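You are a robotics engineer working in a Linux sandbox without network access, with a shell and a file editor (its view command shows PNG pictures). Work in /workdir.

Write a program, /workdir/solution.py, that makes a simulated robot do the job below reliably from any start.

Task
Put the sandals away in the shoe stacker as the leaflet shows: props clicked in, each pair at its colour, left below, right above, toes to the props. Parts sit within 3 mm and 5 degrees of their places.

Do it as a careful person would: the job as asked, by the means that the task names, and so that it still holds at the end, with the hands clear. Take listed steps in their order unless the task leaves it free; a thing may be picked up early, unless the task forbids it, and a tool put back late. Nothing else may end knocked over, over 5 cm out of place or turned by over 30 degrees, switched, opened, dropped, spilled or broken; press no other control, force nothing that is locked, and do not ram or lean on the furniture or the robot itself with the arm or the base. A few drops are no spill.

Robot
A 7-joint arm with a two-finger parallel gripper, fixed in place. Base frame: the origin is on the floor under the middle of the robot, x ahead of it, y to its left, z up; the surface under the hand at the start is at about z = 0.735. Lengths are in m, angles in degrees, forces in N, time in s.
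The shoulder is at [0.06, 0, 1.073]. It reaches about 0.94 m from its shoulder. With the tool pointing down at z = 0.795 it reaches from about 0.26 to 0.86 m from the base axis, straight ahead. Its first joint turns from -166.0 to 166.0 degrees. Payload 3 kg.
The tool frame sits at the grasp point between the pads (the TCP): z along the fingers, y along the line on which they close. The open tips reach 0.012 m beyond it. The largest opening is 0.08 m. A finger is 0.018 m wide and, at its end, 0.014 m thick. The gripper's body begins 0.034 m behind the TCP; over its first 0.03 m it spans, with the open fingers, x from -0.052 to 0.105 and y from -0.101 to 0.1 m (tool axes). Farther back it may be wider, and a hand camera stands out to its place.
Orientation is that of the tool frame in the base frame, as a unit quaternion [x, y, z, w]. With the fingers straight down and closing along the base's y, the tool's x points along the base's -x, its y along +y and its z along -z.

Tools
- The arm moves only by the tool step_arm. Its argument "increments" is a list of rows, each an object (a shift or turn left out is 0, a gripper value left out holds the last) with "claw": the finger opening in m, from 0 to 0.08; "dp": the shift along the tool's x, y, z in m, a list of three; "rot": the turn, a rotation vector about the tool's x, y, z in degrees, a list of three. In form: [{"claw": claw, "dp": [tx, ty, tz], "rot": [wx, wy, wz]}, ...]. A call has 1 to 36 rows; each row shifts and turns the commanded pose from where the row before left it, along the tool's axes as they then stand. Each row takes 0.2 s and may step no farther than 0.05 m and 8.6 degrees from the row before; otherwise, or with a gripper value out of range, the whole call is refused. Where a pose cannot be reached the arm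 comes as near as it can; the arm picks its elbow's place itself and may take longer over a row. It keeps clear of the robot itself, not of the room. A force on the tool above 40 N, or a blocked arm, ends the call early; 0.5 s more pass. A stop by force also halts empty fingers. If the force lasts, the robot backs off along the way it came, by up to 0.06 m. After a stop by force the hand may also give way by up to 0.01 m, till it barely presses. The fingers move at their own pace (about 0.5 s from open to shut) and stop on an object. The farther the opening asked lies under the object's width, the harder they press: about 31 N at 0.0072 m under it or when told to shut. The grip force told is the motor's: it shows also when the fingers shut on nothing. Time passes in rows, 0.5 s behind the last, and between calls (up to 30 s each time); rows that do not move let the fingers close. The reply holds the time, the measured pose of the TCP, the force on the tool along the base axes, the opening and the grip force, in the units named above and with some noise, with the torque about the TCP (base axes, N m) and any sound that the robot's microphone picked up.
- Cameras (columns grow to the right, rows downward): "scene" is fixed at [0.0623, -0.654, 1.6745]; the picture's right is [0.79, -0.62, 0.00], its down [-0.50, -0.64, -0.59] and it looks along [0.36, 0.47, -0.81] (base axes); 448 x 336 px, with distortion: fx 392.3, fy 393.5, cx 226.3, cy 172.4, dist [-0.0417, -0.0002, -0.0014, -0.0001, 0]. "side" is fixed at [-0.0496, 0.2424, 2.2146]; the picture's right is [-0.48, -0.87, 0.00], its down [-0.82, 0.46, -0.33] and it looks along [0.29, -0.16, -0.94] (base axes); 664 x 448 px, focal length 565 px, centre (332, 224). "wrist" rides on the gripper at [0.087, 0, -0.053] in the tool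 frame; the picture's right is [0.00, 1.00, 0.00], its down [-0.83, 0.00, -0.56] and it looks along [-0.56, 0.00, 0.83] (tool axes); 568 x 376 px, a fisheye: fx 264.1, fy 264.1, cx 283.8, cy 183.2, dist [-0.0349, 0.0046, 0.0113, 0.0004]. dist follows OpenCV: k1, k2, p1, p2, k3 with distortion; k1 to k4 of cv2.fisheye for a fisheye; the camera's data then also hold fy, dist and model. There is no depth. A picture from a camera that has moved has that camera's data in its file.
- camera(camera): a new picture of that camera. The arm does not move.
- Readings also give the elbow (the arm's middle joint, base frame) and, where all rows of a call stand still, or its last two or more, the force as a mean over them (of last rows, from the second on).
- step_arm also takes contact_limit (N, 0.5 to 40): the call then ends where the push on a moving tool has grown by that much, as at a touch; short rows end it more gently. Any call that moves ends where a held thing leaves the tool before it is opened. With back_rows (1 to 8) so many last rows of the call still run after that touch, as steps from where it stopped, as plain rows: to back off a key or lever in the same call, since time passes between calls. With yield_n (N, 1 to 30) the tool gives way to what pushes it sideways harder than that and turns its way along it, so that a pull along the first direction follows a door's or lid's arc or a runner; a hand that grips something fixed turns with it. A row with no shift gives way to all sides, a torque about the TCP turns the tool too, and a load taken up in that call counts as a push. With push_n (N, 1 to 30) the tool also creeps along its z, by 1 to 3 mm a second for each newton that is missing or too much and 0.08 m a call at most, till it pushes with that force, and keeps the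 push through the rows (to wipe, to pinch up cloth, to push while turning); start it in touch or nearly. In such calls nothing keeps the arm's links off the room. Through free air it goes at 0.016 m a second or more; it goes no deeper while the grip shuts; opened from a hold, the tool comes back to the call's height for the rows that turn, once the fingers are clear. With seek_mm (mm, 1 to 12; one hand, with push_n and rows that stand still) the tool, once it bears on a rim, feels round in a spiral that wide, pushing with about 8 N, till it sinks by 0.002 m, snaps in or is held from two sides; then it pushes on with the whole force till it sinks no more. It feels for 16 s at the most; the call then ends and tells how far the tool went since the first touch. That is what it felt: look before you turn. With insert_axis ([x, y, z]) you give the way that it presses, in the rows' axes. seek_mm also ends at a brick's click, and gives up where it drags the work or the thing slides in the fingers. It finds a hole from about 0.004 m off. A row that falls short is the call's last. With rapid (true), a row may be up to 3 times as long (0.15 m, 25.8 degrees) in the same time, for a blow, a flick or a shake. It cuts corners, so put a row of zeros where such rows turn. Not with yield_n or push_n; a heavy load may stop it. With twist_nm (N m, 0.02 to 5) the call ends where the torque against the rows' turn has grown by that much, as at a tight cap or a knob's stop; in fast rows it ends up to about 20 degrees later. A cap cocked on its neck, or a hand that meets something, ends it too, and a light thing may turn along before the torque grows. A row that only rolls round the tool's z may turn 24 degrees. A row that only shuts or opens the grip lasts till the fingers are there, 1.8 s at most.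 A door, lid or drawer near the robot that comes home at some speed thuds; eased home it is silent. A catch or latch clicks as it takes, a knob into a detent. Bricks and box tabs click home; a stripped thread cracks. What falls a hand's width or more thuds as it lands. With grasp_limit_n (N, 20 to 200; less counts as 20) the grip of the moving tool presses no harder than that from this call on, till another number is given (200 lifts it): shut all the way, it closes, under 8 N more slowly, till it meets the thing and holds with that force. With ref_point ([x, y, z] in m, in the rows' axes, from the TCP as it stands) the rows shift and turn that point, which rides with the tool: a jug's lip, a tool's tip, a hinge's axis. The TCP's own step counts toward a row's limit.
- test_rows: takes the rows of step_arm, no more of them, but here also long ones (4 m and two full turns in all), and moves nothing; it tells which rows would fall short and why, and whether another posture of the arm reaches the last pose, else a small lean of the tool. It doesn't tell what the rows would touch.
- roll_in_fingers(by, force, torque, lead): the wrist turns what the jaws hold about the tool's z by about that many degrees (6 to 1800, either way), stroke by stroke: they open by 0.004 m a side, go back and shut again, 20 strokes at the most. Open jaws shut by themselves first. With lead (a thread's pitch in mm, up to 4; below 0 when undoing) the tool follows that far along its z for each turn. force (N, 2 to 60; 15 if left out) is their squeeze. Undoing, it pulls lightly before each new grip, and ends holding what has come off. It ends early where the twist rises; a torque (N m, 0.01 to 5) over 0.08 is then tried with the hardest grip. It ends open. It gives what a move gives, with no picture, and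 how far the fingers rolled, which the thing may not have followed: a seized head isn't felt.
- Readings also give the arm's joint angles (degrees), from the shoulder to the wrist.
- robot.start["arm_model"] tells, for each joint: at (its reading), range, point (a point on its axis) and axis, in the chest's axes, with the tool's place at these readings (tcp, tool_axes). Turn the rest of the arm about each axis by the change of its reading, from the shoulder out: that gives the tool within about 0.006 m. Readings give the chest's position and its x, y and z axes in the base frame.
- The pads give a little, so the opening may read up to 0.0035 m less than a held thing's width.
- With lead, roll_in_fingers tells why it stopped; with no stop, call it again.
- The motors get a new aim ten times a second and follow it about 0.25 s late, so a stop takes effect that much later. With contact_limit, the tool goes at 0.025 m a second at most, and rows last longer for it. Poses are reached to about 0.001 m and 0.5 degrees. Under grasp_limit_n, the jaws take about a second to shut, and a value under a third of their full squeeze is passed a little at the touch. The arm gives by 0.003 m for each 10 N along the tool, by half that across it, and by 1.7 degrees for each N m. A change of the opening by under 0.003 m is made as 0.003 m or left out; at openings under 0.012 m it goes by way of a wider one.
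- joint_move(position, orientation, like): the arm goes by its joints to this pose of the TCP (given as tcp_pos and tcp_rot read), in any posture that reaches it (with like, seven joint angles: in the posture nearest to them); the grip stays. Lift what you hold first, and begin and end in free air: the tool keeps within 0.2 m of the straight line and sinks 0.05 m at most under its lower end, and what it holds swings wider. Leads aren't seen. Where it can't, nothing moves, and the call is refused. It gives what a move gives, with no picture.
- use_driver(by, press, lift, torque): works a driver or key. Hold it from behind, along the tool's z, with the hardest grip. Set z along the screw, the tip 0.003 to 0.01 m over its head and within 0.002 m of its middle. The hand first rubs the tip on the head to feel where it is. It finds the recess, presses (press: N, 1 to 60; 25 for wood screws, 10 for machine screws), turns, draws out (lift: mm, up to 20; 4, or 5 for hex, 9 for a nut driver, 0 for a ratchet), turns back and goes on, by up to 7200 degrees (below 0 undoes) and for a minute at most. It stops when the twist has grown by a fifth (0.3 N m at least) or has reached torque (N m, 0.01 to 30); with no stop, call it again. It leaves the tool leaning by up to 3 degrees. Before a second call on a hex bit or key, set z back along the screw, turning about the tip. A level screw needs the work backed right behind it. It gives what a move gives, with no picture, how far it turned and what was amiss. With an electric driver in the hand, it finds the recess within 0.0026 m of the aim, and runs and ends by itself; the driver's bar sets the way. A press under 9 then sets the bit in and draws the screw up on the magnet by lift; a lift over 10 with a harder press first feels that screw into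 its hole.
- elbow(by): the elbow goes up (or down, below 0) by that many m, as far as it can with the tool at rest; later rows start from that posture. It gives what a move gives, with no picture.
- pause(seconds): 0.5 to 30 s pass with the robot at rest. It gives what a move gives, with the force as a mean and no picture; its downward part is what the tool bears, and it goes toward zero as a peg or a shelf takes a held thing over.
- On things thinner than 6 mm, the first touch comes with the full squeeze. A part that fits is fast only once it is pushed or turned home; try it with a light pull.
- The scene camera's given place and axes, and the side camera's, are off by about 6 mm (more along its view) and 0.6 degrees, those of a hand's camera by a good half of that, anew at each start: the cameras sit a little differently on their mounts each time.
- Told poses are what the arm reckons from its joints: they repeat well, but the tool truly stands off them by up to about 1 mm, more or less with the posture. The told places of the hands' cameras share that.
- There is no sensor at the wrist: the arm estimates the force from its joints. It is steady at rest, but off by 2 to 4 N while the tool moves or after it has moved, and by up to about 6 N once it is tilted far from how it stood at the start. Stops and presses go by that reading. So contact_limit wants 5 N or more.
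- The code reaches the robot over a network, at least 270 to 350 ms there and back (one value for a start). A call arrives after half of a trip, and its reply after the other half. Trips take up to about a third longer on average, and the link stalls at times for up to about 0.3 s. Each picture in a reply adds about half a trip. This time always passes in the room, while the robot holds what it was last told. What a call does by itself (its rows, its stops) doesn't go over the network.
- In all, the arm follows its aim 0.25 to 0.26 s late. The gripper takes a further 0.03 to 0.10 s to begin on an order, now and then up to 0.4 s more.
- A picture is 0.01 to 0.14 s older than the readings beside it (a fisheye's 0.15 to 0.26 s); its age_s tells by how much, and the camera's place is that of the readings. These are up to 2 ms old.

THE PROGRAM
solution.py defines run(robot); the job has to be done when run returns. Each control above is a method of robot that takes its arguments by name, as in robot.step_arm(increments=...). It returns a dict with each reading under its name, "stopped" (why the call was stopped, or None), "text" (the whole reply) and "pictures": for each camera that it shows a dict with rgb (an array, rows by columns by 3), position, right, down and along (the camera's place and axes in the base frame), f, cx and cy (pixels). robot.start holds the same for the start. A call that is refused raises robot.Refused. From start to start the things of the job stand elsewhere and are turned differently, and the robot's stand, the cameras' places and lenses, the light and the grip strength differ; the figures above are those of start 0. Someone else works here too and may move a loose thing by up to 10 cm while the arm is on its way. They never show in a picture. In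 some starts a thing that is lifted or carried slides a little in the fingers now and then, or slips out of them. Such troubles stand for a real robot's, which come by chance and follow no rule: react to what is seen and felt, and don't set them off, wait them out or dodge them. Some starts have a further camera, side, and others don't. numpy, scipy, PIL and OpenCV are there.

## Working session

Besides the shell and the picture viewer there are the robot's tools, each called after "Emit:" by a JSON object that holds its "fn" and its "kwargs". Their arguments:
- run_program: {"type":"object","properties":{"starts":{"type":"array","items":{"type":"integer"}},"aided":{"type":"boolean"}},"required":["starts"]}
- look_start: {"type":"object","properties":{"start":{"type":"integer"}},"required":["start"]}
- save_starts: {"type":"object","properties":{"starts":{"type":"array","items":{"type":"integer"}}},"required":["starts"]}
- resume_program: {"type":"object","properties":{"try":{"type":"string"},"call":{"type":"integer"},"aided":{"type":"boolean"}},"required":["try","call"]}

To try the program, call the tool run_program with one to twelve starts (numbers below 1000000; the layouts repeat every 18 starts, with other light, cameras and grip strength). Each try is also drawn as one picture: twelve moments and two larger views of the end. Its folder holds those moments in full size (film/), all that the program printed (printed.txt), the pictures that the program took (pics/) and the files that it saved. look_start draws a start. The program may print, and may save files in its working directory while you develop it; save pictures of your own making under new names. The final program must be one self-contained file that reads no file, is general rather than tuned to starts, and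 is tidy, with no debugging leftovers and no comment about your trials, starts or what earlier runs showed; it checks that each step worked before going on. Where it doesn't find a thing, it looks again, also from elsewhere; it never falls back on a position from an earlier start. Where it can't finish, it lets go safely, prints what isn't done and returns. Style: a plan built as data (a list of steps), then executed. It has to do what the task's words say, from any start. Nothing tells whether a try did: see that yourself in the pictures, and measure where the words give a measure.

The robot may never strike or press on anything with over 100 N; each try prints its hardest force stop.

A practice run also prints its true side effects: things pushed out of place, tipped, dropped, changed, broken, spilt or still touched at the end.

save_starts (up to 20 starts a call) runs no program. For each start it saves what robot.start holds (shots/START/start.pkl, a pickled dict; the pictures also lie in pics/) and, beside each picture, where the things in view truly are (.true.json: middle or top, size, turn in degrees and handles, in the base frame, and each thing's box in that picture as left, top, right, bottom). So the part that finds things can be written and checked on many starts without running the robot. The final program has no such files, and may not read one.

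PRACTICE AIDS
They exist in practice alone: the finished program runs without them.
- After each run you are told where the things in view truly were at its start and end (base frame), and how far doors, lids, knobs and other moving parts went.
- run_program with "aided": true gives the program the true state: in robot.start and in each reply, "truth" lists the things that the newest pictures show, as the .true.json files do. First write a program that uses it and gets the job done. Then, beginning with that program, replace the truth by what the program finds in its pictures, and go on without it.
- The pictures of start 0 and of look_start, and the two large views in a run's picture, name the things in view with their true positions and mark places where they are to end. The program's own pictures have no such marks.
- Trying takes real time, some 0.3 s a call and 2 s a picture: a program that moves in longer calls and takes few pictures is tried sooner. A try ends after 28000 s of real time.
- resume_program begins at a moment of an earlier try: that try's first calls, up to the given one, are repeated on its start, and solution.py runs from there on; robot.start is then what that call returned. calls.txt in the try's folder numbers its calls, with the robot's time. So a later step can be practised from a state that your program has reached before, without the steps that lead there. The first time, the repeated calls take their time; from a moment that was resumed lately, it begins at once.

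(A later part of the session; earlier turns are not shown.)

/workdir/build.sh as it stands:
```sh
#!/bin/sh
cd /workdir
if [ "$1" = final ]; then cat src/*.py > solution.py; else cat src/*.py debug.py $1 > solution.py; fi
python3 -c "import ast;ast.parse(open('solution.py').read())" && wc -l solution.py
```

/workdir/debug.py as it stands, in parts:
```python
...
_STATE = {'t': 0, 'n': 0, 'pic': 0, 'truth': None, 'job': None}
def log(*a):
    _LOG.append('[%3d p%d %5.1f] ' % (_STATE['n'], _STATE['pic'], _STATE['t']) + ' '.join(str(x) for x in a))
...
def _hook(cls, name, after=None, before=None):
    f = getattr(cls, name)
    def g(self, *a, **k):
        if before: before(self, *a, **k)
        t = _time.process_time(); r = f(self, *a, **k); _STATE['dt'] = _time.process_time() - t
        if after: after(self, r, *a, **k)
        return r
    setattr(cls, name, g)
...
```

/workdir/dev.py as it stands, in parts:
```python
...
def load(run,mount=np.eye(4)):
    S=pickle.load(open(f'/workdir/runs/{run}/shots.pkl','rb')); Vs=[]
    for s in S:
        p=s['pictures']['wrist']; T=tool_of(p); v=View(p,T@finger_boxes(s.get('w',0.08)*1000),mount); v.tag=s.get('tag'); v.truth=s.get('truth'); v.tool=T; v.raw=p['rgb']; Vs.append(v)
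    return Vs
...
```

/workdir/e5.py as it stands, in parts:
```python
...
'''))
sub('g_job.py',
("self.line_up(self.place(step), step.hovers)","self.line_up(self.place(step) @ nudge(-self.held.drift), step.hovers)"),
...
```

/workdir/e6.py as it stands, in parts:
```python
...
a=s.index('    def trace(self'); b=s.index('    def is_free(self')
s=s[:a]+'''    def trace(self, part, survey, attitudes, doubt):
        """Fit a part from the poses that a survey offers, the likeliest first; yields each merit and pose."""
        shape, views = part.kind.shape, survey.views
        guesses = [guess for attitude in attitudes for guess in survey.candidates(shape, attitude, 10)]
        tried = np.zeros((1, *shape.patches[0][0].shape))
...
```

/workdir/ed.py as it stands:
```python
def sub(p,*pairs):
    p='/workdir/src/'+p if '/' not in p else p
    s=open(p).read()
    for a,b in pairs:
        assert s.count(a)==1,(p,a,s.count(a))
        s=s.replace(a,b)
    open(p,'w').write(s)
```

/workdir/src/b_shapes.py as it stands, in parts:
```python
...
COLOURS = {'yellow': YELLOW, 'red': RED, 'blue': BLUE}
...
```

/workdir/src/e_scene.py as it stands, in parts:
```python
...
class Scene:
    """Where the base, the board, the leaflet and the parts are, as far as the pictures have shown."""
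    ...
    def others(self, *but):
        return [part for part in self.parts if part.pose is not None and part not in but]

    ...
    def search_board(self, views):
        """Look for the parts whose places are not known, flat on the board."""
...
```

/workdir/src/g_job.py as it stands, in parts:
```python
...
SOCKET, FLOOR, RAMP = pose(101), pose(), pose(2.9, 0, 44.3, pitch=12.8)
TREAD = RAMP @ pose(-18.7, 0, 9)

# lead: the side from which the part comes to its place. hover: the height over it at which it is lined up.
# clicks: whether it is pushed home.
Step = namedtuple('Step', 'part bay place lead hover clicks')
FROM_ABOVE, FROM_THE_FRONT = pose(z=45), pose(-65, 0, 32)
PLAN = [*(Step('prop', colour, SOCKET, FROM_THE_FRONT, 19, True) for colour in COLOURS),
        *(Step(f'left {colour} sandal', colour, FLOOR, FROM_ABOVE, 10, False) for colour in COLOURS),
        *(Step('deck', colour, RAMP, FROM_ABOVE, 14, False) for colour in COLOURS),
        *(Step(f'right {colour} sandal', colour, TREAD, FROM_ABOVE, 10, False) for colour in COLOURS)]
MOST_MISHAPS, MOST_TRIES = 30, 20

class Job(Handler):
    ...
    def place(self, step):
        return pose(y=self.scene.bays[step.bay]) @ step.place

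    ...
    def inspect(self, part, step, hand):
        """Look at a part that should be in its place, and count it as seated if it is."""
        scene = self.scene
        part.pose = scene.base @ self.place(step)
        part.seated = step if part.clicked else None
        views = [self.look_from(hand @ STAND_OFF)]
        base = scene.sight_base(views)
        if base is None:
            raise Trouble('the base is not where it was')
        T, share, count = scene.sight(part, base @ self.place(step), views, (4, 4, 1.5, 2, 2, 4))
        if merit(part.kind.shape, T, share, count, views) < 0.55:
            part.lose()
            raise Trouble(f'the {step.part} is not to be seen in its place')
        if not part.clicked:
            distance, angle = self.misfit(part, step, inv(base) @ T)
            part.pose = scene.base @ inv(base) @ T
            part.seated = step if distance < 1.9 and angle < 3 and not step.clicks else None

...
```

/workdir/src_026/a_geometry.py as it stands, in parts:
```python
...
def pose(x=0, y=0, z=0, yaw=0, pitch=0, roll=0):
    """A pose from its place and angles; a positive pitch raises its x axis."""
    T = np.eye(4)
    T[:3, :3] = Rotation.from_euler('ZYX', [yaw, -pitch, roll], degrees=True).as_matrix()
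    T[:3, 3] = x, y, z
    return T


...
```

```bash
cd /workdir; n=$(grep -n "STEP deck yellow" runs/029_start248/log.txt | head -1 | cut -d: -f1); tail -n +$n runs/029_start248/log.txt | cut -c1-190 | head -150
```

```text
[209 p49 463.9] STEP deck yellow
[209 p49 463.9]  approach deck [-180.2   38.5  -15.1  -90.9   -0.1    0.7] grip [ -5.    0.   13.2 180.    0.    0. ] lean 1 66 strain 8.2
[212 p50 471.0]    sight deck share 0.96 n 280 merit 0.91 moved [-0.8  0.2  0.1 -0.7 -0.1  0. ] 
[212 p50 471.0]    sight deck share 0.84 n 173 merit 0.73 moved [ 0.1 -0.1 -0.2 -0.2  0.1 -0.1] 
[217 p50 480.5]  picked [-0.9  0.2 -0.8  0.1 -0.1  0.3] w 57.3 f 34.5 [ 55.  26.  10. 141. -19.  13. -54.]
[220 p51 487.0]    load True [ 0.8  1.1 -0.7  0.1 -0.1  0.1] fits 1 first 0.92 n 197 best 0.92 
[220 p51 487.0]    base (array([ 0.1,  0. , -0.7, -0. ,  0.1, -0.1]), '') share 0.79 n 575
[222 p52 489.0]    load True [ 0.9  1.2 -0.7  0.  -0.1  0.1] fits 1 first 0.99 n 197 best 0.99 
[222 p52 489.0]    base (array([ 0.2, -0. , -1. , -0. ,  0.1, -0.1]), '') share 0.81 n 513
[222 p52 489.0]    settled in 0 [-0.22, -0.17, 0.26, 0.12, 0.17, 0.25]
[222 p52 489.0]  lined up [-3.3 -0.1 13.9  0.1  0.2  0.2] [  37.   32.   19.  120.  -35.   20. -142.]
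[223 p52 492.0]    >> step_arm ['stopped in row 5: the force on the tool changed by as much as was asked; the commanded pose now lies on the ro'] F [0.3, -0.4, 0.4]
[223 p52 492.0]  lowered True [-0.3  0.1  0.  -0.2 -0.3  0.2]
[227 p53 496.1]    base (array([-0.2, -0.3, -0.4, -0. ,  0. , -0.1]), '') share 0.84 n 887
[227 p53 496.1]    sight deck share 0.94 n 280 merit 0.86 moved [ 0.1  0.1 -0.3 -0.1  0.2  0.2] 
[227 p53 496.1]  INSPECT deck yellow True [ 0.1  0.1 -0.3 -0.1  0.2  0.2]
[227 p53 496.1] STEP deck red
[227 p53 496.1]  approach deck [  2.1 211.9 -14.8  -0.8   0.    0.1] grip [-15.    0.   14.8 180.  -12.   -0. ] lean 12 74 strain 1.5
[230 p54 501.5]    sight deck share 1.00 n 268 merit 0.91 moved [-0.5  0.6  0.  -0.3  0.1 -0.1] 
[230 p54 501.5]    sight right red sandal share 0.95 n 109 merit 0.90 moved [-0.1 -0.2 -0.3  0.4 -0.5  0.3] 
[235 p54 511.0]  picked [-0.1 -0.3  1.4 -0.1  0.1  0.4] w 57.0 f 33.9 [  59.   49.   18.   98.  -41.   29. -120.]
[238 p55 515.3]    load True [ 0.5  1.   1.4 -0.1  0.2  0.4] fits 1 first 0.93 n 173 best 0.93 
[238 p55 515.3]    base (array([-0.1, -0.1, -0.2,  0.1, -0. ,  0. ]), '') share 0.90 n 644
[240 p56 517.4]    load True [ 0.5  1.4  1.7 -0.1  0.   0.5] fits 1 first 0.99 n 179 best 0.99 
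[240 p56 517.4]    base (array([ 0.5,  0.2, -0.1,  0.1,  0.2,  0.1]), '') share 0.90 n 449
[242 p56 520.2]    settled in 2 [-0.52, -0.15, -0.66, -0.24, -0.03, 0.11]
[242 p56 520.2]  lined up [-6.4 -0.1 12.  -0.2 -0.   0.1] [  56.   32.    7.  118.  -60.   11. -108.]
[243 p56 522.3]    >> step_arm ['stopped in row 5: the force on the tool changed by as much as was asked; the commanded pose now lies on the ro'] F [0.7, 0.3, 0.0]
[243 p56 522.3]  lowered True [-1.2  0.3  2.5  0.3 -0.1  0.1]
[247 p57 526.2]    base (array([-0.2, -0.1,  0. , -0.2,  0. , -0.1]), '') share 0.87 n 923
[247 p57 526.2]    sight deck share 0.98 n 268 merit 0.93 moved [ 0.3 -0.7  2.5 -0.2  2.3  0.5] 
[247 p57 526.2]  INSPECT deck red True [ 0.3 -0.7  2.5 -0.2  2.3  0.5]
[247 p57 526.2] STEP deck blue
[247 p57 526.2]  approach deck [  -4.2 -219.9  -14.8   -0.9    0.     0. ] grip [-15.    0.   14.8 180.  -12.   -0. ] lean 12 74 strain 1.9
[250 p58 532.1]    sight deck share 1.00 n 268 merit 0.93 moved [-0.1  0.2  0.  -0.2  0.2  0. ] 
[250 p58 532.1]    sight right yellow sandal share 0.90 n 40 merit 0.57 moved [ 0.   0.9  0.4 -0.2 -0.3 -0.3] 
[250 p58 532.1]    sight right blue sandal share 0.97 n 104 merit 0.91 moved [-0.2  0.   0.4  0.6  0.1 -0.2] 
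[255 p58 541.0]  picked [-0.2 -0.3 -0.2  0.  -0.  -0.1] w 57.3 f 33.8 [  16.   40.   17.  120.  -37.   12. -161.]
[258 p59 545.3]    load True [ 0.1  1.1 -0.6  0.2  0.   0.1] fits 1 first 0.94 n 161 best 0.94 
[258 p59 545.3]    base (array([-0.4,  0.2, -1.5, -0. ,  0. , -0. ]), '') share 0.89 n 782
[260 p60 547.6]    load True [ 0.3  1.  -0.3  0.2 -0.   0. ] fits 1 first 0.99 n 163 best 0.99 
[260 p60 547.6]    base (array([ 0.1,  0.1, -1.1, -0. ,  0.1, -0.1]), '') share 0.83 n 484
[260 p60 547.6]    settled in 0 [-0.13, 0.44, -0.24, -0.15, -0.05, -0.29]
[260 p60 547.6]  lined up [-6.   0.5 12.5 -0.2 -0.1 -0.3] [  40.   29.    2.  127.  -55.   -2. -129.]
[261 p60 550.4]  lowered True [-0.1 -0.2 -0.1  0.1 -0.2  0. ]
[265 p61 555.4]    base (array([ 0.2, -0.3, -1.6,  0. , -0. , -0.1]), '') share 0.91 n 997
[265 p61 555.4]    sight deck share 1.00 n 268 merit 0.94 moved [-0.1  0.3  0.3 -0.3  0.3 -0. ] 
[265 p61 555.4]  INSPECT deck blue True [-0.1  0.3  0.3 -0.3  0.3 -0. ]
[265 p61 555.4] STEP right yellow sandal yellow
[265 p61 555.4]  approach right yellow sandal [-171.4 -360.   -15.4   87.2   -0.4    1.2] grip [-21.   -2.2  13.5  -0.    0.    0. ] lean 1 68 strain 4.2
[268 p62 564.0]    sight right yellow sandal share 0.87 n 104 merit 0.83 moved [ 0.9 -0.5  0.2 -0.4 -0.4 -0. ] 
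[268 p62 564.0]    sight right blue sandal share 0.92 n 95 merit 0.79 moved [ 0.1 -0.1 -0.1  0.6 -0.1  0.1] 
[273 p62 573.1]  picked [ 0.3 -0.2  0.8 -0.1 -0.3 -0.2] w 35.0 f 13.3 [  11.   29.    4.  133.   -7.   18. -112.]
[276 p63 579.5]    load True [-0.3 -0.3  0.9 -0.7  0.5 -0.2] fits 1 first 0.98 n 82 best 0.98 
[276 p63 579.5]    base (array([ 0.5,  0.3, -0.8,  0.1,  0.1,  0.3]), '') share 0.90 n 907
[278 p64 582.0]    load True [ 0.2 -0.4  1.2 -1.1  0.5 -0.2] fits 1 first 0.96 n 84 best 0.96 
[278 p64 582.0]    base (array([-0.2,  0. , -0.6,  0. ,  0.1,  0.3]), '') share 0.86 n 711
[279 p64 584.2]    settled in 1 [0.43, 0.3, 0.08, 0.17, -0.01, 0.08]
[279 p64 584.2]  lined up [ 2.6  0.2  9.8  0.2 -0.   0.1] [ 60.  26.  -2. 128. -10.  14.  22.]
[280 p64 585.9]  lowered True [-0.1 -0.  -0.5  0.2 -0.2  0.1]
[284 p65 590.0]    base (array([ 0.2, -0.1, -0.8, -0.1,  0.1,  0.2]), '') share 0.88 n 1022
[284 p65 590.0]    sight right yellow sandal share 0.90 n 104 merit 0.77 moved [-0.8  0.1 -0.1 -0.1 -0.1  1.5] 
[284 p65 590.0]  INSPECT right yellow sandal yellow True [-0.8  0.1 -0.1 -0.1 -0.1  1.5]
[284 p65 590.0] STEP right red sandal red
[284 p65 590.0]  approach right red sandal [-45.7 354.7 -14.7 -87.9  -0.   -0.3] grip [ 36.   0.  19. 180.   0.   0.] lean 0 76 strain 8.1
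[287 p66 598.6]    sight right red sandal share 0.96 n 116 merit 0.90 moved [-0.1  0.2  0.1  0.  -0.6  0. ] 
[292 p66 607.4]  picked [ 0.1 -0.2 -0.4 -0.1  0.1 -0.1] w 46.9 f 8.3 [ 71.  57.  18.  80. -21.  47. -42.]
[295 p67 614.1]    load True [-0.1  1.  -0.6 -0.3  0.6 -0.1] fits 174 first 0.66 n 57 best 0.66 
[295 p67 614.1]    base (array([-0.5, -0.5, -0.2,  0. ,  0. ,  0. ]), '') share 0.85 n 882
[297 p68 621.6]    load True [-0.3  1.6 -0.1 -0.5  0.4 -0.1] fits 174 first 0.71 n 66 best 0.79 
[297 p68 621.6]    base (array([-0.2,  0.4, -0.6,  0. , -0. , -0.1]), '') share 0.84 n 614
[297 p68 621.6]    settled in 0 [-0.48, -0.17, 0.45, -0.03, 0.09, 0.1]
[297 p68 621.6]  lined up [-2.8 -0.3 10.2 -0.   0.1  0.1] [  40.   37.   27.  109.  -40.   29. -131.]
[298 p68 629.3]    >> step_arm ['stopped in row 4: the force on the tool changed by as much as was asked; the commanded pose now lies on the ro'] F [-0.2, 0.7, 1.6]
[298 p68 629.3]  lowered True [-1.4  0.7  2.4 -0.   0.1  0.1]
[302 p69 633.4]    base (array([ 0.2, -0.1, -0.2, -0. ,  0.1,  0.1]), '') share 0.83 n 1189
[302 p69 633.4]    sight right red sandal share 0.86 n 118 merit 0.82 moved [ 0.4 -0.3  2.2 -0.1  2.4 -0.1] 
[302 p69 633.4]  INSPECT right red sandal red True [ 0.4 -0.3  2.2 -0.1  2.4 -0.1]
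[302 p69 633.4] STEP right blue sandal blue
[302 p69 633.4]  approach right blue sandal [ -56.4 -361.2  -14.8   90.2   -0.3   -0.9] grip [-21.   -2.2  13.5  -0.    0.    0. ] lean 1 68 strain 2.5
[305 p70 641.3]    sight right blue sandal share 0.96 n 104 merit 0.88 moved [-0.6 -0.   0.5  0.2  0.4 -0. ] 
[310 p70 649.9]  picked [-0.3  0.1 -0.1  0.1  0.2 -0.1] w 34.6 f 13.3 [  11.   40.   10.  112.  -15.   28. -105.]
[313 p71 656.4]    load True [-0.2 -0.5  0.7 -0.7  1.3 -0.1] fits 1 first 0.99 n 82 best 0.99 
[313 p71 656.4]    base (array([ 0.1,  0.2, -0.2,  0. ,  0. ,  0.1]), '') share 0.77 n 727
[315 p72 658.6]    load True [-0.3 -0.7  0.7 -1.2  1.3 -0.1] fits 1 first 1.00 n 82 best 1.00 
[315 p72 658.6]    base (array([0.3, 0.2, 0. , 0. , 0. , 0.1]), '') share 0.69 n 493
[316 p72 660.6]    settled in 1 [-0.2, -0.03, -0.52, 0.38, -0.03, 0.09]
[316 p72 660.6]  lined up [ 1.8 -0.2  9.3  0.4 -0.   0.1] [ 49.  24.  -0. 131.  -5.  13.   7.]
[317 p72 662.3]  lowered True [ 0.1 -0.2 -0.5 -0.3 -0.1  0.2]
[321 p73 666.2]    base (array([-0.5, -0.3, -0.1, -0. , -0. ,  0.2]), '') share 0.80 n 982
[321 p73 666.2]    sight right blue sandal share 0.94 n 104 merit 0.86 moved [-1.1  0.2  0.5 -0.3  0.6  1.1] 
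[321 p73 666.2]  INSPECT right blue sandal blue True [-1.1  0.2  0.5 -0.3  0.6  1.1]
[321 p73 666.2] SURVEY
[345 p81 704.7]    base (array([ 0.2,  0. , -0.4, -0. , -0. ,  0.3]), '') share 0.81 n 9483
[345 p81 704.7]    sight right red sandal share 0.94 n 770 merit 0.90 moved [ 0.7 -0.8  1.2 -0.7 -0.1 -0.1] 
[345 p81 704.7]    sight right blue sandal share 0.94 n 794 merit 0.91 moved [ 0.3  0.  -1.1  0.3 -0.4  0.1] 
[345 p81 704.7]    sight right yellow sandal share 0.88 n 852 merit 0.84 moved [-0.5 -0.4 -0.7 -0.6 -0.1 -0.1] 
[345 p81 704.7] search 12 0.0s
[345 p81 704.7]       prop (array([101.,  -0.,   0.,   0.,   0.,   0.]), 'seated', '')
[345 p81 704.7]       prop (array([101., 100.,   0.,   0.,   0.,   0.]), 'seated', '')
[345 p81 704.7]       prop (array([ 101., -100.,    0.,   -0.,    0.,    0.]), 'seated', '')
[345 p81 704.7]       deck (array([ 3. ,  0.1, 44. ,  0.2, 12.6, -0.2]), 'seated', '')
[345 p81 704.7]       deck (array([ 2.6, 99.3, 46.8,  0.4, 10.5, -0.3]), 'seated', '')
[345 p81 704.7]       deck (array([  2.8, -99.7,  44.6,  -0.1,  12.5,  -0.3]), 'seated', '')
[345 p81 704.7]       left yellow sandal (array([-0.9, -0.3, -0.9, -0.6, -0.6, -0.2]), 'seated', '')
[345 p81 704.7]       right yellow sandal (array([-18.1,   0.1,  48.7,   1.4,  12.9,  -0.4]), 'seated', '')
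[345 p81 704.7]       left red sandal (array([-0. , 99.9,  0. ,  0.6,  0.3, -0.1]), 'seated', '')
[345 p81 704.7]       right red sandal (array([-17.4,  99.7,  51.2,  -0.1,  10.4,  -0.1]), 'seated', '')
[345 p81 704.7]       left blue sandal (array([  -0.2, -100.1,    0.6,    0.1,   -0.4,   -0.1]), 'seated', '')
[345 p81 704.7]       right blue sandal (array([-18.5, -99.8,  49.2,   1. ,  12.2,  -0.5]), 'seated', '')
[345 p81 704.7] END cpu 189
```

View /workdir/runs/029_start248/film.png

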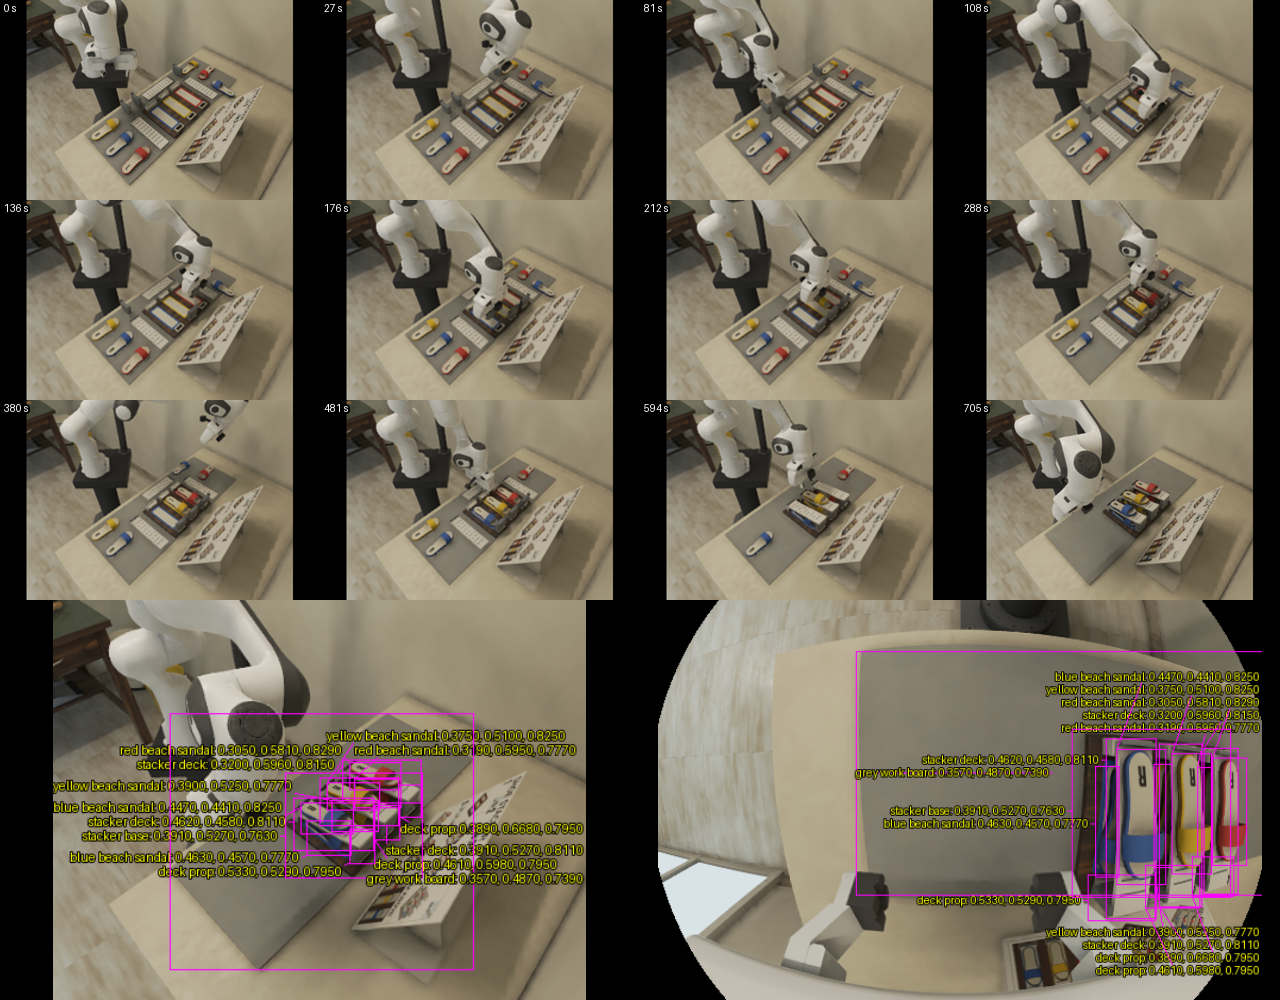

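```bash
cd /workdir && cat > t53.py <<'E'
import re,glob,numpy as np,pickle
np.set_printoptions(precision=2,suppress=True,linewidth=200)
def vec(l,k=0): return np.array(re.findall(r'\[([-\d. e+]+)\]',l[16:].replace(',',' '))[k].split(),float)
R=[]
for f in sorted(glob.glob('runs/01[3-9]*/log.txt')+glob.glob('runs/02*/log.txt')):
    cur=None
    for l in open(f):
        try:
            if ' approach ' in l: cur=dict(run=f.split('/')[1],grip=vec(l,1),loads=[],bases=[],name=l.split(' approach ')[1].split(' [')[0])
            elif cur is None: continue
            elif '  picked' in l: cur['picked']=vec(l)
            elif ' load True' in l: cur['loads'].append(vec(l))
            elif ' base (' in l: cur['bases'].append(vec(l))
            elif 'lowered' in l: cur['low']=vec(l)
            elif 'INSPECT' in l and 'low' in cur: cur['ins']=vec(l); cur['ok']='True' in l; R.append(cur); cur=None
        except Exception as e: cur=None
pickle.dump(R,open('/tmp/R.pkl','wb'))
for nm,L in (('deck',111),('left',80),('right',80)):
    D=[r for r in R if r['name'].startswith(nm)]; I=np.array([r['ins'] for r in D]); lo=np.array([r['low'] for r in D])
    ends=np.c_[I[:,2]+L*np.radians(I[:,4]),I[:,2]-L*np.radians(I[:,4])]
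    print(nm,len(D),'ins mean',I.mean(0),'sd',I.std(0),'ends mean',ends.mean(0),'sd',ends.std(0), 'low z',lo[:,2].mean().round(2),lo[:,2].std().round(2))
    for k in np.argsort(-abs(ends).max(1))[:9]: print('   ',D[k]['run'],D[k]['ok'],I[k],ends[k],'low',lo[k,2],'grip',D[k]['grip'][[0,3,4]])
    print('   not ok',[(r['run'],r['ins']) for r in D if not r['ok']])
D=[r for r in R if r['name']=='deck' and r['loads'] and abs(r['ins']).max()<2]
for g in (0,180):
    E=[r for r in D if abs(abs(r['grip'][3])-g)<10]; s=1 if g==0 else -1
    P=np.array([r['picked'] for r in E]); Ld=np.array([r['loads'][-1] for r in E]); I=np.array([r['ins'] for r in E]); lo=np.array([r['low'] for r in E])
    print('grip yaw',g,len(E),'picked y,yaw sd',P[:,[1,5]].std(0),'load mean',Ld.mean(0),'sd',Ld.std(0),'ins',I.mean(0),I.std(0))
    for nm,y,X in (('load yaw~picked yaw',Ld[:,5],P[:,[5]]),('load y~picked y',Ld[:,1],P[:,[1]]),('ins yaw~load yaw,hand yaw',I[:,5],np.c_[Ld[:,5],lo[:,5]]),('ins y~load y,hand y',s*I[:,1],np.c_[Ld[:,1],lo[:,1]])):
        A=np.c_[X,np.ones(len(y))]; c=np.linalg.lstsq(A,y,rcond=None)[0]; print('   ',nm,c,'sd %.2f -> %.2f'%(y.std(),(y-A@c).std()))
    heel=I[:,1]-111*np.radians(I[:,5]); far=I[:,1]+100*np.radians(I[:,5]); print('    heel y',heel.mean().round(2),heel.std().round(2),np.sort(abs(heel))[-5:],'far y',far.mean().round(2),far.std().round(2),np.sort(abs(far))[-5:])
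E
python3 t53.py
```

```text
deck 235 ins mean [-0.08 -0.02 -0.   -0.07  0.29 -0.03] sd [0.4  0.44 0.39 0.14 0.22 0.18] ends mean [ 0.56 -0.56] sd [0.72 0.4 ] low z -0.11 0.45
    016_start86 True [ 0.1 -0.5  2.4 -0.2  2.4  0.6] [ 7.05 -2.25] low 1.5 grip [ 18. 180. -12.]
    029_start248 True [ 0.3 -0.7  2.5 -0.2  2.3  0.5] [ 6.96 -1.96] low 2.5 grip [-15. 180. -12.]
    020_start126 True [-0.3  0.1  0.7 -0.3  0.7  0.4] [ 2.06 -0.66] low 0.5 grip [-40.  -0.   0.]
    020_start126 True [-0.7  0.7  0.9 -0.2  0.5 -0.1] [ 1.87 -0.07] low 0.6 grip [-40.  -0.   0.]
    019_start110 True [-0.2 -0.   0.8 -0.2  0.5  0. ] [ 1.77 -0.17] low 0.9 grip [-53.  -0. -12.]
    024_start177 True [-1.  -0.4  0.6 -0.1  0.5 -0. ] [ 1.57 -0.37] low -0.3 grip [-40.  -0.   0.]
    013_start29 True [-1.   0.7  0.6 -0.5  0.5 -0.1] [ 1.57 -0.37] low 0.1 grip [-40.  -0.   0.]
    016_start73 True [-0.8 -1.   0.6 -0.   0.5 -0.1] [ 1.57 -0.37] low -0.2 grip [-40.  -0.   0.]
    016_start73 True [ 0.1  0.5  0.5 -0.2  0.5 -0.1] [ 1.47 -0.47] low 0.8 grip [-15.  -0. -12.]
   not ok []
left 278 ins mean [-0.23 -0.08  0.08  0.05  0.18 -0.27] sd [0.82 0.81 0.44 0.16 0.44 0.71] ends mean [ 0.33 -0.17] sd [0.82 0.69] low z -0.34 0.63
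    021_start148 False [ 1.9 -1.6  1.3 -0.  -2.7 -1.1] [-2.47  5.07] low 0.8 grip [-53.  -0. -25.]
    016_start73 True [-0.   1.   1.3  0.   1.5  1.9] [ 3.39 -0.79] low 1.6 grip [-21.  -0.   0.]
    014_start53 True [-1.5  0.2  1.3  0.2  1.3  0.4] [ 3.12 -0.52] low 0.9 grip [-21.  -0.   0.]
    014_start50 True [ 0.3  0.6  0.8  0.2 -1.5  1.1] [-1.29  2.89] low -0.4 grip [-21.   0.  12.]
    013_start29 True [-0.2  0.   1.2  0.3  1.2  0.1] [ 2.88 -0.48] low 1.6 grip [-21.  -0.   0.]
    016_start73 False [-1.8 -0.8  1.6  0.2  0.8 -1.9] [2.72 0.48] low -1.8 grip [ -8.  -0. -12.]
    020_start126 True [-1.1  0.1  1.   0.2  1.1 -0.8] [ 2.54 -0.54] low 1.2 grip [-21.  -0.   0.]
    024_start177 True [-1.  -1.2  1.   0.3  1.1 -0. ] [ 2.54 -0.54] low 0.5 grip [-21.  -0.   0.]
    019_start119 True [-1.6  0.6  1.  -0.   1.  -0.8] [ 2.4 -0.4] low 1.1 grip [-21.  -0.   0.]
   not ok [('014_start46', array([ 1.9, -0.4,  0.3,  0.1,  0.2, -0.2])), ('016_start73', array([-1.8, -0.8,  1.6,  0.2,  0.8, -1.9])), ('018_start97', array([-0.5,  1.9, -0.5, -0.3, -0. , -0.5])), ('018_start97', array([-0.7, -2.1, -0.4, -0.1, -0.3, -0.4])), ('019_start115', array([ 1.6, -1.7,  0.4, -0. ,  0.3, -1.8])), ('019_start118', array([ 1. , -2.6,  0.2, -0.1,  0.2, -0.5])), ('019_start118', array([-0.8,  1.8,  0.5, -0.1,  0.4,  0.8])), ('019_start121', array([ 1.7, -1. ,  0.4,  0. ,  0.2, -1. ])), ('021_start127', array([-1.6, -1.7,  0.4,  0.2, -0.1, -2.1])), ('021_start147', array([ 2.6, -0.3, -0.1, -0.1,  0.3, -0.1])), ('021_start147', array([-2.4, -0.2,  0. ,  0.1, -0.1, -1.1])), ('021_start148', array([ 1.9, -1.6,  1.3, -0. , -2.7, -1.1])), ('021_start155', array([-2.8,  0.2,  0.5, -0.1,  0.9,  0.8])), ('024_start175', array([ 1.9, -0.8,  0.2,  0. ,  0.1, -0.3])), ('024_start178', array([ 0.5, -4.1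, -0.2,  0.5,  0.3,  0.4])), ('024_start178', array([-0.5,  2.2, -0.1, -0.3, -0.6, -0.4])), ('024_start178', array([0.6, 4.7, 0.2, 0.1, 0.1, 0. ])), ('024_start178', array([-0.8, -2.5,  0.3,  0.1,  0.4, -0.3])), ('025_start198', array([ 0.4, -2.8, -0. ,  0.3,  0.4, -0.5])), ('025_start198', array([ 0.5,  2. ,  0.4,  0. , -0.8,  0.4])), ('025_start198', array([-2.1,  1.2,  0.7, -0.1,  0.5,  0.5])), ('029_start242', array([-2. , -0.2,  0.4,  0. ,  0.6, -1.3]))]
right 237 ins mean [-0.32  0.31  0.07 -0.08  0.37  0.33] sd [0.67 0.79 0.48 0.13 0.44 0.68] ends mean [ 0.59 -0.45] sd [1.03 0.38] low z 0.08 0.69
    029_start248 True [ 0.4 -0.3  2.2 -0.1  2.4 -0.1] [ 5.55 -1.15] low 2.4 grip [ 36. 180.   0.]
    016_start73 True [-0.9  0.8  1.6 -0.3  2.  -1.1] [ 4.39 -1.19] low -0.3 grip [36. -0.  0.]
    013_start29 True [-0.2 -0.3  1.3 -0.2  1.4  0.3] [ 3.25 -0.65] low 1.5 grip [-21.  -0.   0.]
    014_start53 True [-0.7  0.2  1.1 -0.2  1.5  1.2] [ 3.19 -0.99] low 1.3 grip [-21.  -0.   0.]
    013_start31 True [-0.1 -0.1  1.3 -0.1  1.2 -0.5] [ 2.98 -0.38] low 1.2 grip [-21.  -0.   0.]
    020_start126 True [-0.3 -0.4  1.  -0.1  1.4  0.3] [ 2.95 -0.95] low 1.2 grip [-21.  -0.   0.]
    024_start177 True [-0.8 -0.1  1.1  0.   1.3 -0.1] [ 2.92 -0.72] low 1.5 grip [-21.  -0.   0.]
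    018_start92 True [-1.3  0.1  1.4 -0.2  1.   0.1] [2.8 0. ] low 1.2 grip [-21.  -0.   0.]
    019_start110 True [-1.   0.   0.8 -0.1  1.4  0.6] [ 2.75 -1.15] low 0.6 grip [-21.  -0.   0.]
   not ok [('013_start24', array([ 0.8,  2. ,  0.4, -0.2,  0.4, -0.1])), ('014_start46', array([-1.3,  2.2, -0.1, -0.2,  0.2, -1.7])), ('014_start46', array([-1.2,  2.9, -0.2, -0.1, -0. ,  1.1])), ('014_start46', array([-0.4,  2.1, -0.1, -0.1,  0.1,  0.5])), ('014_start46', array([-1.5,  1.7,  0.5, -0.3,  0.9,  1.8])), ('016_start86', array([ 0. ,  2.9, -0.6, -0.2, -0.1,  1.2])), ('017_start95', array([ 0.1,  2.6, -0.2, -0.1, -0.1, -0.2])), ('021_start152', array([-0.7, -4.8, -0.2,  0.3,  0.2, -0.3])), ('024_start177', array([-2.8, -0.3, -0.2, -0.1,  0.6,  0.4])), ('024_start177', array([ 1.6, -1.3, -0.2, -0.2,  0.5, -0.9])), ('025_start195', array([-0.8,  1.8, -0.6, -0.3,  0.2, -0.1])), ('029_start249', array([-2.6,  1.6,  0.2, -0.3,  0.9,  0.4])), ('029_start249', array([ 1.6, -1.4,  0.3, -0.1,  0.8, -0.2]))]
grip yaw 0 127 picked y,yaw sd [0.41 0.19] load mean [-0.21 -0.15  0.23  0.03 -0.05  0.02] sd [0.96 0.78 1.07 0.26 0.98 0.26] ins [-0.24 -0.05  0.   -0.14  0.31 -0.06] [0.34 0.39 0.34 0.12 0.11 0.18]
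    load yaw~picked yaw [0.7  0.03] sd 0.26 -> 0.23
    load y~picked y [ 0.46 -0.18] sd 0.78 -> 0.76
    ins yaw~load yaw,hand yaw [ 0.21  0.68 -0.05] sd 0.18 -> 0.12
    ins y~load y,hand y [0.13 0.52 0.  ] sd 0.39 -> 0.32
    heel y 0.07 0.55 [1.   1.08 1.09 1.09 1.1 ] far y -0.17 0.48 [1.12 1.15 1.17 1.22 1.27]
grip yaw 180 106 picked y,yaw sd [0.37 0.16] load mean [-0.06 -0.43  0.08 -0.02  0.1  -0.01] sd [0.79 1.   0.77 0.24 0.65 0.19] ins [ 0.1   0.03 -0.06  0.01  0.23  0.01] [0.38 0.48 0.3  0.11 0.11 0.14]
    load yaw~picked yaw [ 0.92 -0.02] sd 0.19 -> 0.11
    load y~picked y [ 0.06 -0.43] sd 1.00 -> 1.00
    ins yaw~load yaw,hand yaw [0.05 0.51 0.02] sd 0.14 -> 0.12
    ins y~load y,hand y [ 0.09  0.62 -0.  ] sd 0.48 -> 0.39
    heel y 0.01 0.56 [1.   1.09 1.09 1.1  1.29] far y 0.05 0.54 [1.   1.   1.07 1.1  1.2 ]
```

```bash
cd /workdir && cat > t54.py <<'E'
import pickle,numpy as np
np.set_printoptions(precision=2,suppress=True,linewidth=200)
R=pickle.load(open('/tmp/R.pkl','rb')); D=[r for r in R if r['name']=='deck' and r['loads']]
for r in D:
    if r['run'] in('016_start86','029_start248'): print(r['run'],r['grip'],'picked',r['picked'][[1,5]],'loads',[l[[1,3,5]] for l in r['loads']],'bases',[b[[1,5]] for b in r['bases']],'low',r['low'],'ins',r['ins'])
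for g in (0,180):
    E=[r for r in D if abs(abs(r['grip'][3])-g)<10 and abs(r['ins']).max()<2]; s=1 if g==0 else -1
    F=np.array([[r['loads'][-1][1],r['loads'][-1][5],r['low'][1],r['low'][5],r['picked'][1],r['picked'][5],r['bases'][-2][1]*s,r['bases'][-2][5],s*r['ins'][1],r['ins'][5]] for r in E]); runs=np.array([r['run'] for r in E])
    W=np.vstack([F[runs==u]-F[runs==u].mean(0) for u in set(runs) if (runs==u).sum()>1]); print(g,len(W),'within sd',W.std(0)*1.3)
    print('  yaw ~ load,hand,basestep',np.linalg.lstsq(W[:,[1,3,7]],W[:,9],rcond=None)[0],' y ~',np.linalg.lstsq(W[:,[0,2,6]],W[:,8],rcond=None)[0], 'load yaw~picked',np.linalg.lstsq(W[:,[5]],W[:,1],rcond=None)[0],'load y~picked',np.linalg.lstsq(W[:,[4]],W[:,0],rcond=None)[0])
E
python3 t54.py
```

```text
016_start86 [-15.    0.   13.2 180.    0.    0. ] picked [-0.3  0. ] loads [array([-0.9, -0.2,  0. ]), array([-1.4, -0.1,  0.1])] bases [array([-0.7,  0.1]), array([0.1, 0.2]), array([-0.2,  0.2])] low [ 0.3  0.4 -0.6  0.2 -0.2 -0.3] ins [ 0.1 -0.1 -0.5 -0.1  0.3 -0.1]
016_start86 [ 18.    0.   14.8 180.  -12.   -0. ] picked [-0.1  0.1] loads [array([-1.7,  0.3,  0.5]), array([-1.3,  0.3,  0.5])] bases [array([-0.6,  0.3]), array([-0.1,  0.3]), array([0.2, 0.3])] low [-0.7 -0.3  1.5 -0.2 -0.6  0.4] ins [ 0.1 -0.5  2.4 -0.2  2.4  0.6]
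016_start86 [-15.    0.   13.2  -0.    0.    0. ] picked [-0.1 -0.3] loads [array([ 0.6,  0.1, -0.2]), array([ 0.2,  0.1, -0.4])] bases [array([0.3, 0.1]), array([ 0.2, -0. ]), array([-0.6,  0.1])] low [ 0.3 -0.2 -0.3 -0.3  0.2 -0.3] ins [ 0.  -0.3 -0.  -0.4  0.3 -0.4]
029_start248 [ -5.    0.   13.2 180.    0.    0. ] picked [0.2 0.3] loads [array([1.1, 0.1, 0.1]), array([1.2, 0. , 0.1])] bases [array([ 0. , -0.1]), array([-0. , -0.1]), array([-0.3, -0.1])] low [-0.3  0.1  0.  -0.2 -0.3  0.2] ins [ 0.1  0.1 -0.3 -0.1  0.2  0.2]
029_start248 [-15.    0.   14.8 180.  -12.   -0. ] picked [-0.3  0.4] loads [array([ 1. , -0.1,  0.4]), array([ 1.4, -0.1,  0.5])] bases [array([-0.1,  0. ]), array([0.2, 0.1]), array([-0.1, -0.1])] low [-1.2  0.3  2.5  0.3 -0.1  0.1] ins [ 0.3 -0.7  2.5 -0.2  2.3  0.5]
029_start248 [-15.    0.   14.8 180.  -12.   -0. ] picked [-0.3 -0.1] loads [array([1.1, 0.2, 0.1]), array([1. , 0.2, 0. ])] bases [array([ 0.2, -0. ]), array([ 0.1, -0.1]), array([-0.3, -0.1])] low [-0.1 -0.2 -0.1  0.1 -0.2  0. ] ins [-0.1  0.3  0.3 -0.3  0.3 -0. ]
0 107 within sd [0.22 0.25 0.38 0.17 0.37 0.16 0.29 0.09 0.37 0.17]
  yaw ~ load,hand,basestep [0.2  0.65 0.32]  y ~ [0.57 0.64 0.54] load yaw~picked [0.61] load y~picked [0.04]
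180 71 within sd [0.36 0.17 0.46 0.14 0.39 0.17 0.32 0.1  0.48 0.13]
  yaw ~ load,hand,basestep [-0.04  0.69  0.38]  y ~ [0.84 0.7  0.77] load yaw~picked [0.8] load y~picked [0.23]
```

```bash
cd /workdir && python3 - <<'E'
from ed import sub
sub('g_job.py',
('''# lead: the side from which the part comes to its place. hover: the height over it at which it is lined up.
# clicks: whether it is pushed home.
Step = namedtuple('Step', 'part bay place lead hover clicks')
FROM_ABOVE, FROM_THE_FRONT = pose(z=45), pose(-65, 0, 32)
PLAN = [*(Step('prop', colour, SOCKET, FROM_THE_FRONT, 19, True) for colour in COLOURS),
        *(Step(f'left {colour} sandal', colour, FLOOR, FROM_ABOVE, 10, False) for colour in COLOURS),
        *(Step('deck', colour, RAMP, FROM_ABOVE, 14, False) for colour in COLOURS),
        *(Step(f'right {colour} sandal', colour, TREAD, FROM_ABOVE, 10, False) for colour in COLOURS)]
''','''# hover: the height over its place at which the part is lined up. lead: the side from which it comes.
# clicks: whether it is pushed home. leeway: by how many degrees it may look askew; a deck that looks more so
# rests on the wall of its cradle.
Step = namedtuple('Step', 'part bay place hover lead clicks leeway', defaults=[pose(z=45), False, 3])
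PLAN = [*(Step('prop', colour, SOCKET, 19, lead=pose(-65, 0, 32), clicks=True) for colour in COLOURS),
        *(Step(f'left {colour} sandal', colour, FLOOR, 10) for colour in COLOURS),
        *(Step('deck', colour, RAMP, 14, leeway=1.4) for colour in COLOURS),
        *(Step(f'right {colour} sandal', colour, TREAD, 10) for colour in COLOURS)]
'''),
("distance < 1.9 and angle < 3 and not step.clicks","distance < 1.9 and angle < step.leeway and not step.clicks"))
E
cat > res248.py <<'E'

# ======== development only
def _done(sc, r, *a):
    job = _STATE['job']
    for step in PLAN[:8]:
        part = next(p for p in sc.parts if p.pose is None and p.kind.name == step.part)
        part.pose, part.seated, part.clicked = sc.base @ job.place(step), step, step.clicks
    part.seated = None
_hook(Scene, 'find_board_and_leaflet', _done)
_search = Scene.search
def _search2(sc, views, least):
    if len(sc.others()) == 8: sc.search_board(views)
    _search(sc, views, least)
Scene.search = _search2
E
./build.sh res248.py; sed -n 244,249p runs/029_start248/calls.txt
python3 - <<'E'
import pickle,numpy as np
R=pickle.load(open('/tmp/R.pkl','rb')); a=np.sort([np.linalg.norm(r['ins'][3:]) for r in R if r['name']=='deck']); print(a[-12:].round(2))
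E
```

```text
1736 solution.py
244 523.5 s step_arm
245 523.9 s test_rows
246 526.2 s step_arm
247 526.5 s camera
248 528.3 s test_rows
249 532.1 s step_arm
[0.55 0.57 0.58 0.6  0.62 0.64 0.65 0.7  0.71 0.86 2.36 2.48]
```

Emit:
{"fn": "resume_program", "kwargs": {"try": "029_start248", "call": 247, "aided": false}}

```text
start 248: the program ran to its end; ended at 767 s after 119 calls; force stops 0; side effects: none; picture: runs/030_start248/film.png
truly, at the start (base frame, m): red beach sandal middle [0.692, 0.316, 0.763], turned 139.0 degrees; stacker deck middle [0.24, 0.675, 0.753], turned -45.0 degrees; red beach sandal middle [0.104, 0.741, 0.763], turned -42.0 degrees; yellow beach sandal middle [0.054, 0.635, 0.763], turned 137.0 degrees; stacker deck middle [0.237, 0.424, 0.753], turned -135.0 degrees; yellow beach sandal middle [0.529, 0.153, 0.763], turned 133.0 degrees; blue beach sandal middle [0.256, 0.812, 0.763], turned -136.0 degrees; stacker deck middle [0.545, 0.37, 0.753], turned -45.0 degrees; blue beach sandal middle [0.61, 0.234, 0.763], turned 136.0 degrees; deck prop middle [0.115, 0.545, 0.78], turned 45.0 degrees; deck prop middle [0.361, 0.3, 0.78], turned 45.0 degrees; deck prop middle [0.414, 0.247, 0.78], turned 45.0 degrees; grey work board middle [0.357, 0.487, 0.739], turned -45.0 degrees; stacker base middle [0.392, 0.523, 0.763], turned -45.0 degrees
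truly, at the end (base frame, m): red beach sandal middle [0.319, 0.595, 0.777], turned 46.0 degrees; stacker deck middle [0.32, 0.596, 0.815], turned -44.0 degrees; red beach sandal middle [0.104, 0.741, 0.763], turned -42.0 degrees; yellow beach sandal middle [0.39, 0.525, 0.777], turned 45.0 degrees; stacker deck middle [0.391, 0.527, 0.811], turned -44.0 degrees; yellow beach sandal middle [0.529, 0.153, 0.763], turned 133.0 degrees; blue beach sandal middle [0.463, 0.457, 0.777], turned 46.0 degrees; stacker deck middle [0.545, 0.37, 0.753], turned -45.0 degrees; blue beach sandal middle [0.61, 0.234, 0.763], turned 136.0 degrees; deck prop middle [0.389, 0.668, 0.795], turned -44.0 degrees; deck prop middle [0.461, 0.598, 0.795], turned -44.0 degrees; deck prop middle [0.533, 0.529, 0.795], turned 135.0 degrees
Looking again: the base is not to be seen
Looking again: the base is not to be seen
Looking again: the base is not to be seen
Looking again: the base is not to be seen
Looking again: the base is not to be seen
Looking again: the base is not to be seen
Looking again: the base is not to be seen
Not done: the prop in the yellow bay
Not done: the prop in the red bay
Not done: the prop in the blue bay
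Not done: the left yellow sandal in the yellow bay
Not done: the left red sandal in the red bay
Not done: the left blue sandal in the blue bay
Not done: the deck in the yellow bay
Not done: the deck in the red bay
Not done: the deck in the blue bay
Not done: the right yellow sandal in the yellow bay
Not done: the right red sandal in the red bay
Not done: the right blue sandal in the blue bay
calls 119 pics 28 time 766.7
```

```bash
cd /workdir && python3 - <<'E'
import pickle,numpy as np
C=pickle.load(open('runs/029_start248/cases.pkl','rb')); st=C[-2][1]; fin=C[-1][0]
print(len(C),st['n'],[i for _,i,_,_ in st['parts']],[i for _,i,_,_ in fin['parts']])
d={k:(fin[k].tolist() if hasattr(fin[k],'tolist') else fin[k]) for k in ('base','board','leaflet','grey','mount','bays')}
parts=[((T.tolist(),i) if i<8 else (T0.tolist(),None)) for (T0,_,_,_),(T,i,_,_) in zip(st['parts'],fin['parts'])]
open('res248.py','w').write(f'''
# ======== development only
def _inject(job):
    sc = job.scene
    for k, v in {d!r}.items(): setattr(sc, k, v if k == 'bays' else np.array(v))
    for p, (T, i) in zip(sc.parts, {parts!r}):
        p.pose, p.seated, p.clicked = np.array(T), PLAN[i] if i is not None and i != 7 else None, i is not None and i < 3
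_hook(Job, 'work', None, _inject)
''')
E
./build.sh res248.py
```

```text
3 190 [0, 1, 2, None, None, None, 3, None, 4, None, None, None] [0, 1, 2, 6, 7, 8, 3, 9, 4, 10, 5, 11]
1730 solution.py
```

Emit:
{"fn": "resume_program", "kwargs": {"try": "029_start248", "call": 247, "aided": false}}

```text
start 248: the program ran to its end; ended at 789 s after 147 calls; force stops 0; side effects: none; picture: runs/031_start248/film.png
truly, at the start (base frame, m): red beach sandal middle [0.692, 0.316, 0.763], turned 139.0 degrees; stacker deck middle [0.24, 0.675, 0.753], turned -45.0 degrees; red beach sandal middle [0.104, 0.741, 0.763], turned -42.0 degrees; yellow beach sandal middle [0.054, 0.635, 0.763], turned 137.0 degrees; stacker deck middle [0.237, 0.424, 0.753], turned -135.0 degrees; yellow beach sandal middle [0.529, 0.153, 0.763], turned 133.0 degrees; blue beach sandal middle [0.256, 0.812, 0.763], turned -136.0 degrees; stacker deck middle [0.545, 0.37, 0.753], turned -45.0 degrees; blue beach sandal middle [0.61, 0.234, 0.763], turned 136.0 degrees; deck prop middle [0.115, 0.545, 0.78], turned 45.0 degrees; deck prop middle [0.361, 0.3, 0.78], turned 45.0 degrees; deck prop middle [0.414, 0.247, 0.78], turned 45.0 degrees; grey work board middle [0.357, 0.487, 0.739], turned -45.0 degrees; stacker base middle [0.392, 0.523, 0.763], turned -45.0 degrees
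truly, at the end (base frame, m): red beach sandal middle [0.319, 0.595, 0.777], turned 46.0 degrees; stacker deck middle [0.319, 0.597, 0.811], turned -44.0 degrees; red beach sandal middle [0.304, 0.581, 0.825], turned 46.0 degrees; yellow beach sandal middle [0.39, 0.525, 0.777], turned 45.0 degrees; stacker deck middle [0.391, 0.527, 0.811], turned -44.0 degrees; yellow beach sandal middle [0.375, 0.51, 0.825], turned 46.0 degrees; blue beach sandal middle [0.463, 0.457, 0.777], turned 46.0 degrees; stacker deck middle [0.462, 0.457, 0.811], turned -44.0 degrees; blue beach sandal middle [0.447, 0.441, 0.825], turned 47.0 degrees; deck prop middle [0.389, 0.668, 0.795], turned -44.0 degrees; deck prop middle [0.461, 0.598, 0.795], turned -44.0 degrees; deck prop middle [0.533, 0.529, 0.795], turned 135.0 degrees; stacker base middle [0.391, 0.527, 0.763], turned -44.0 degrees; grey work board middle [0.357, 0.487, 0.739], turned -45.0 degrees
calls 147 pics 38 time 788.6
```

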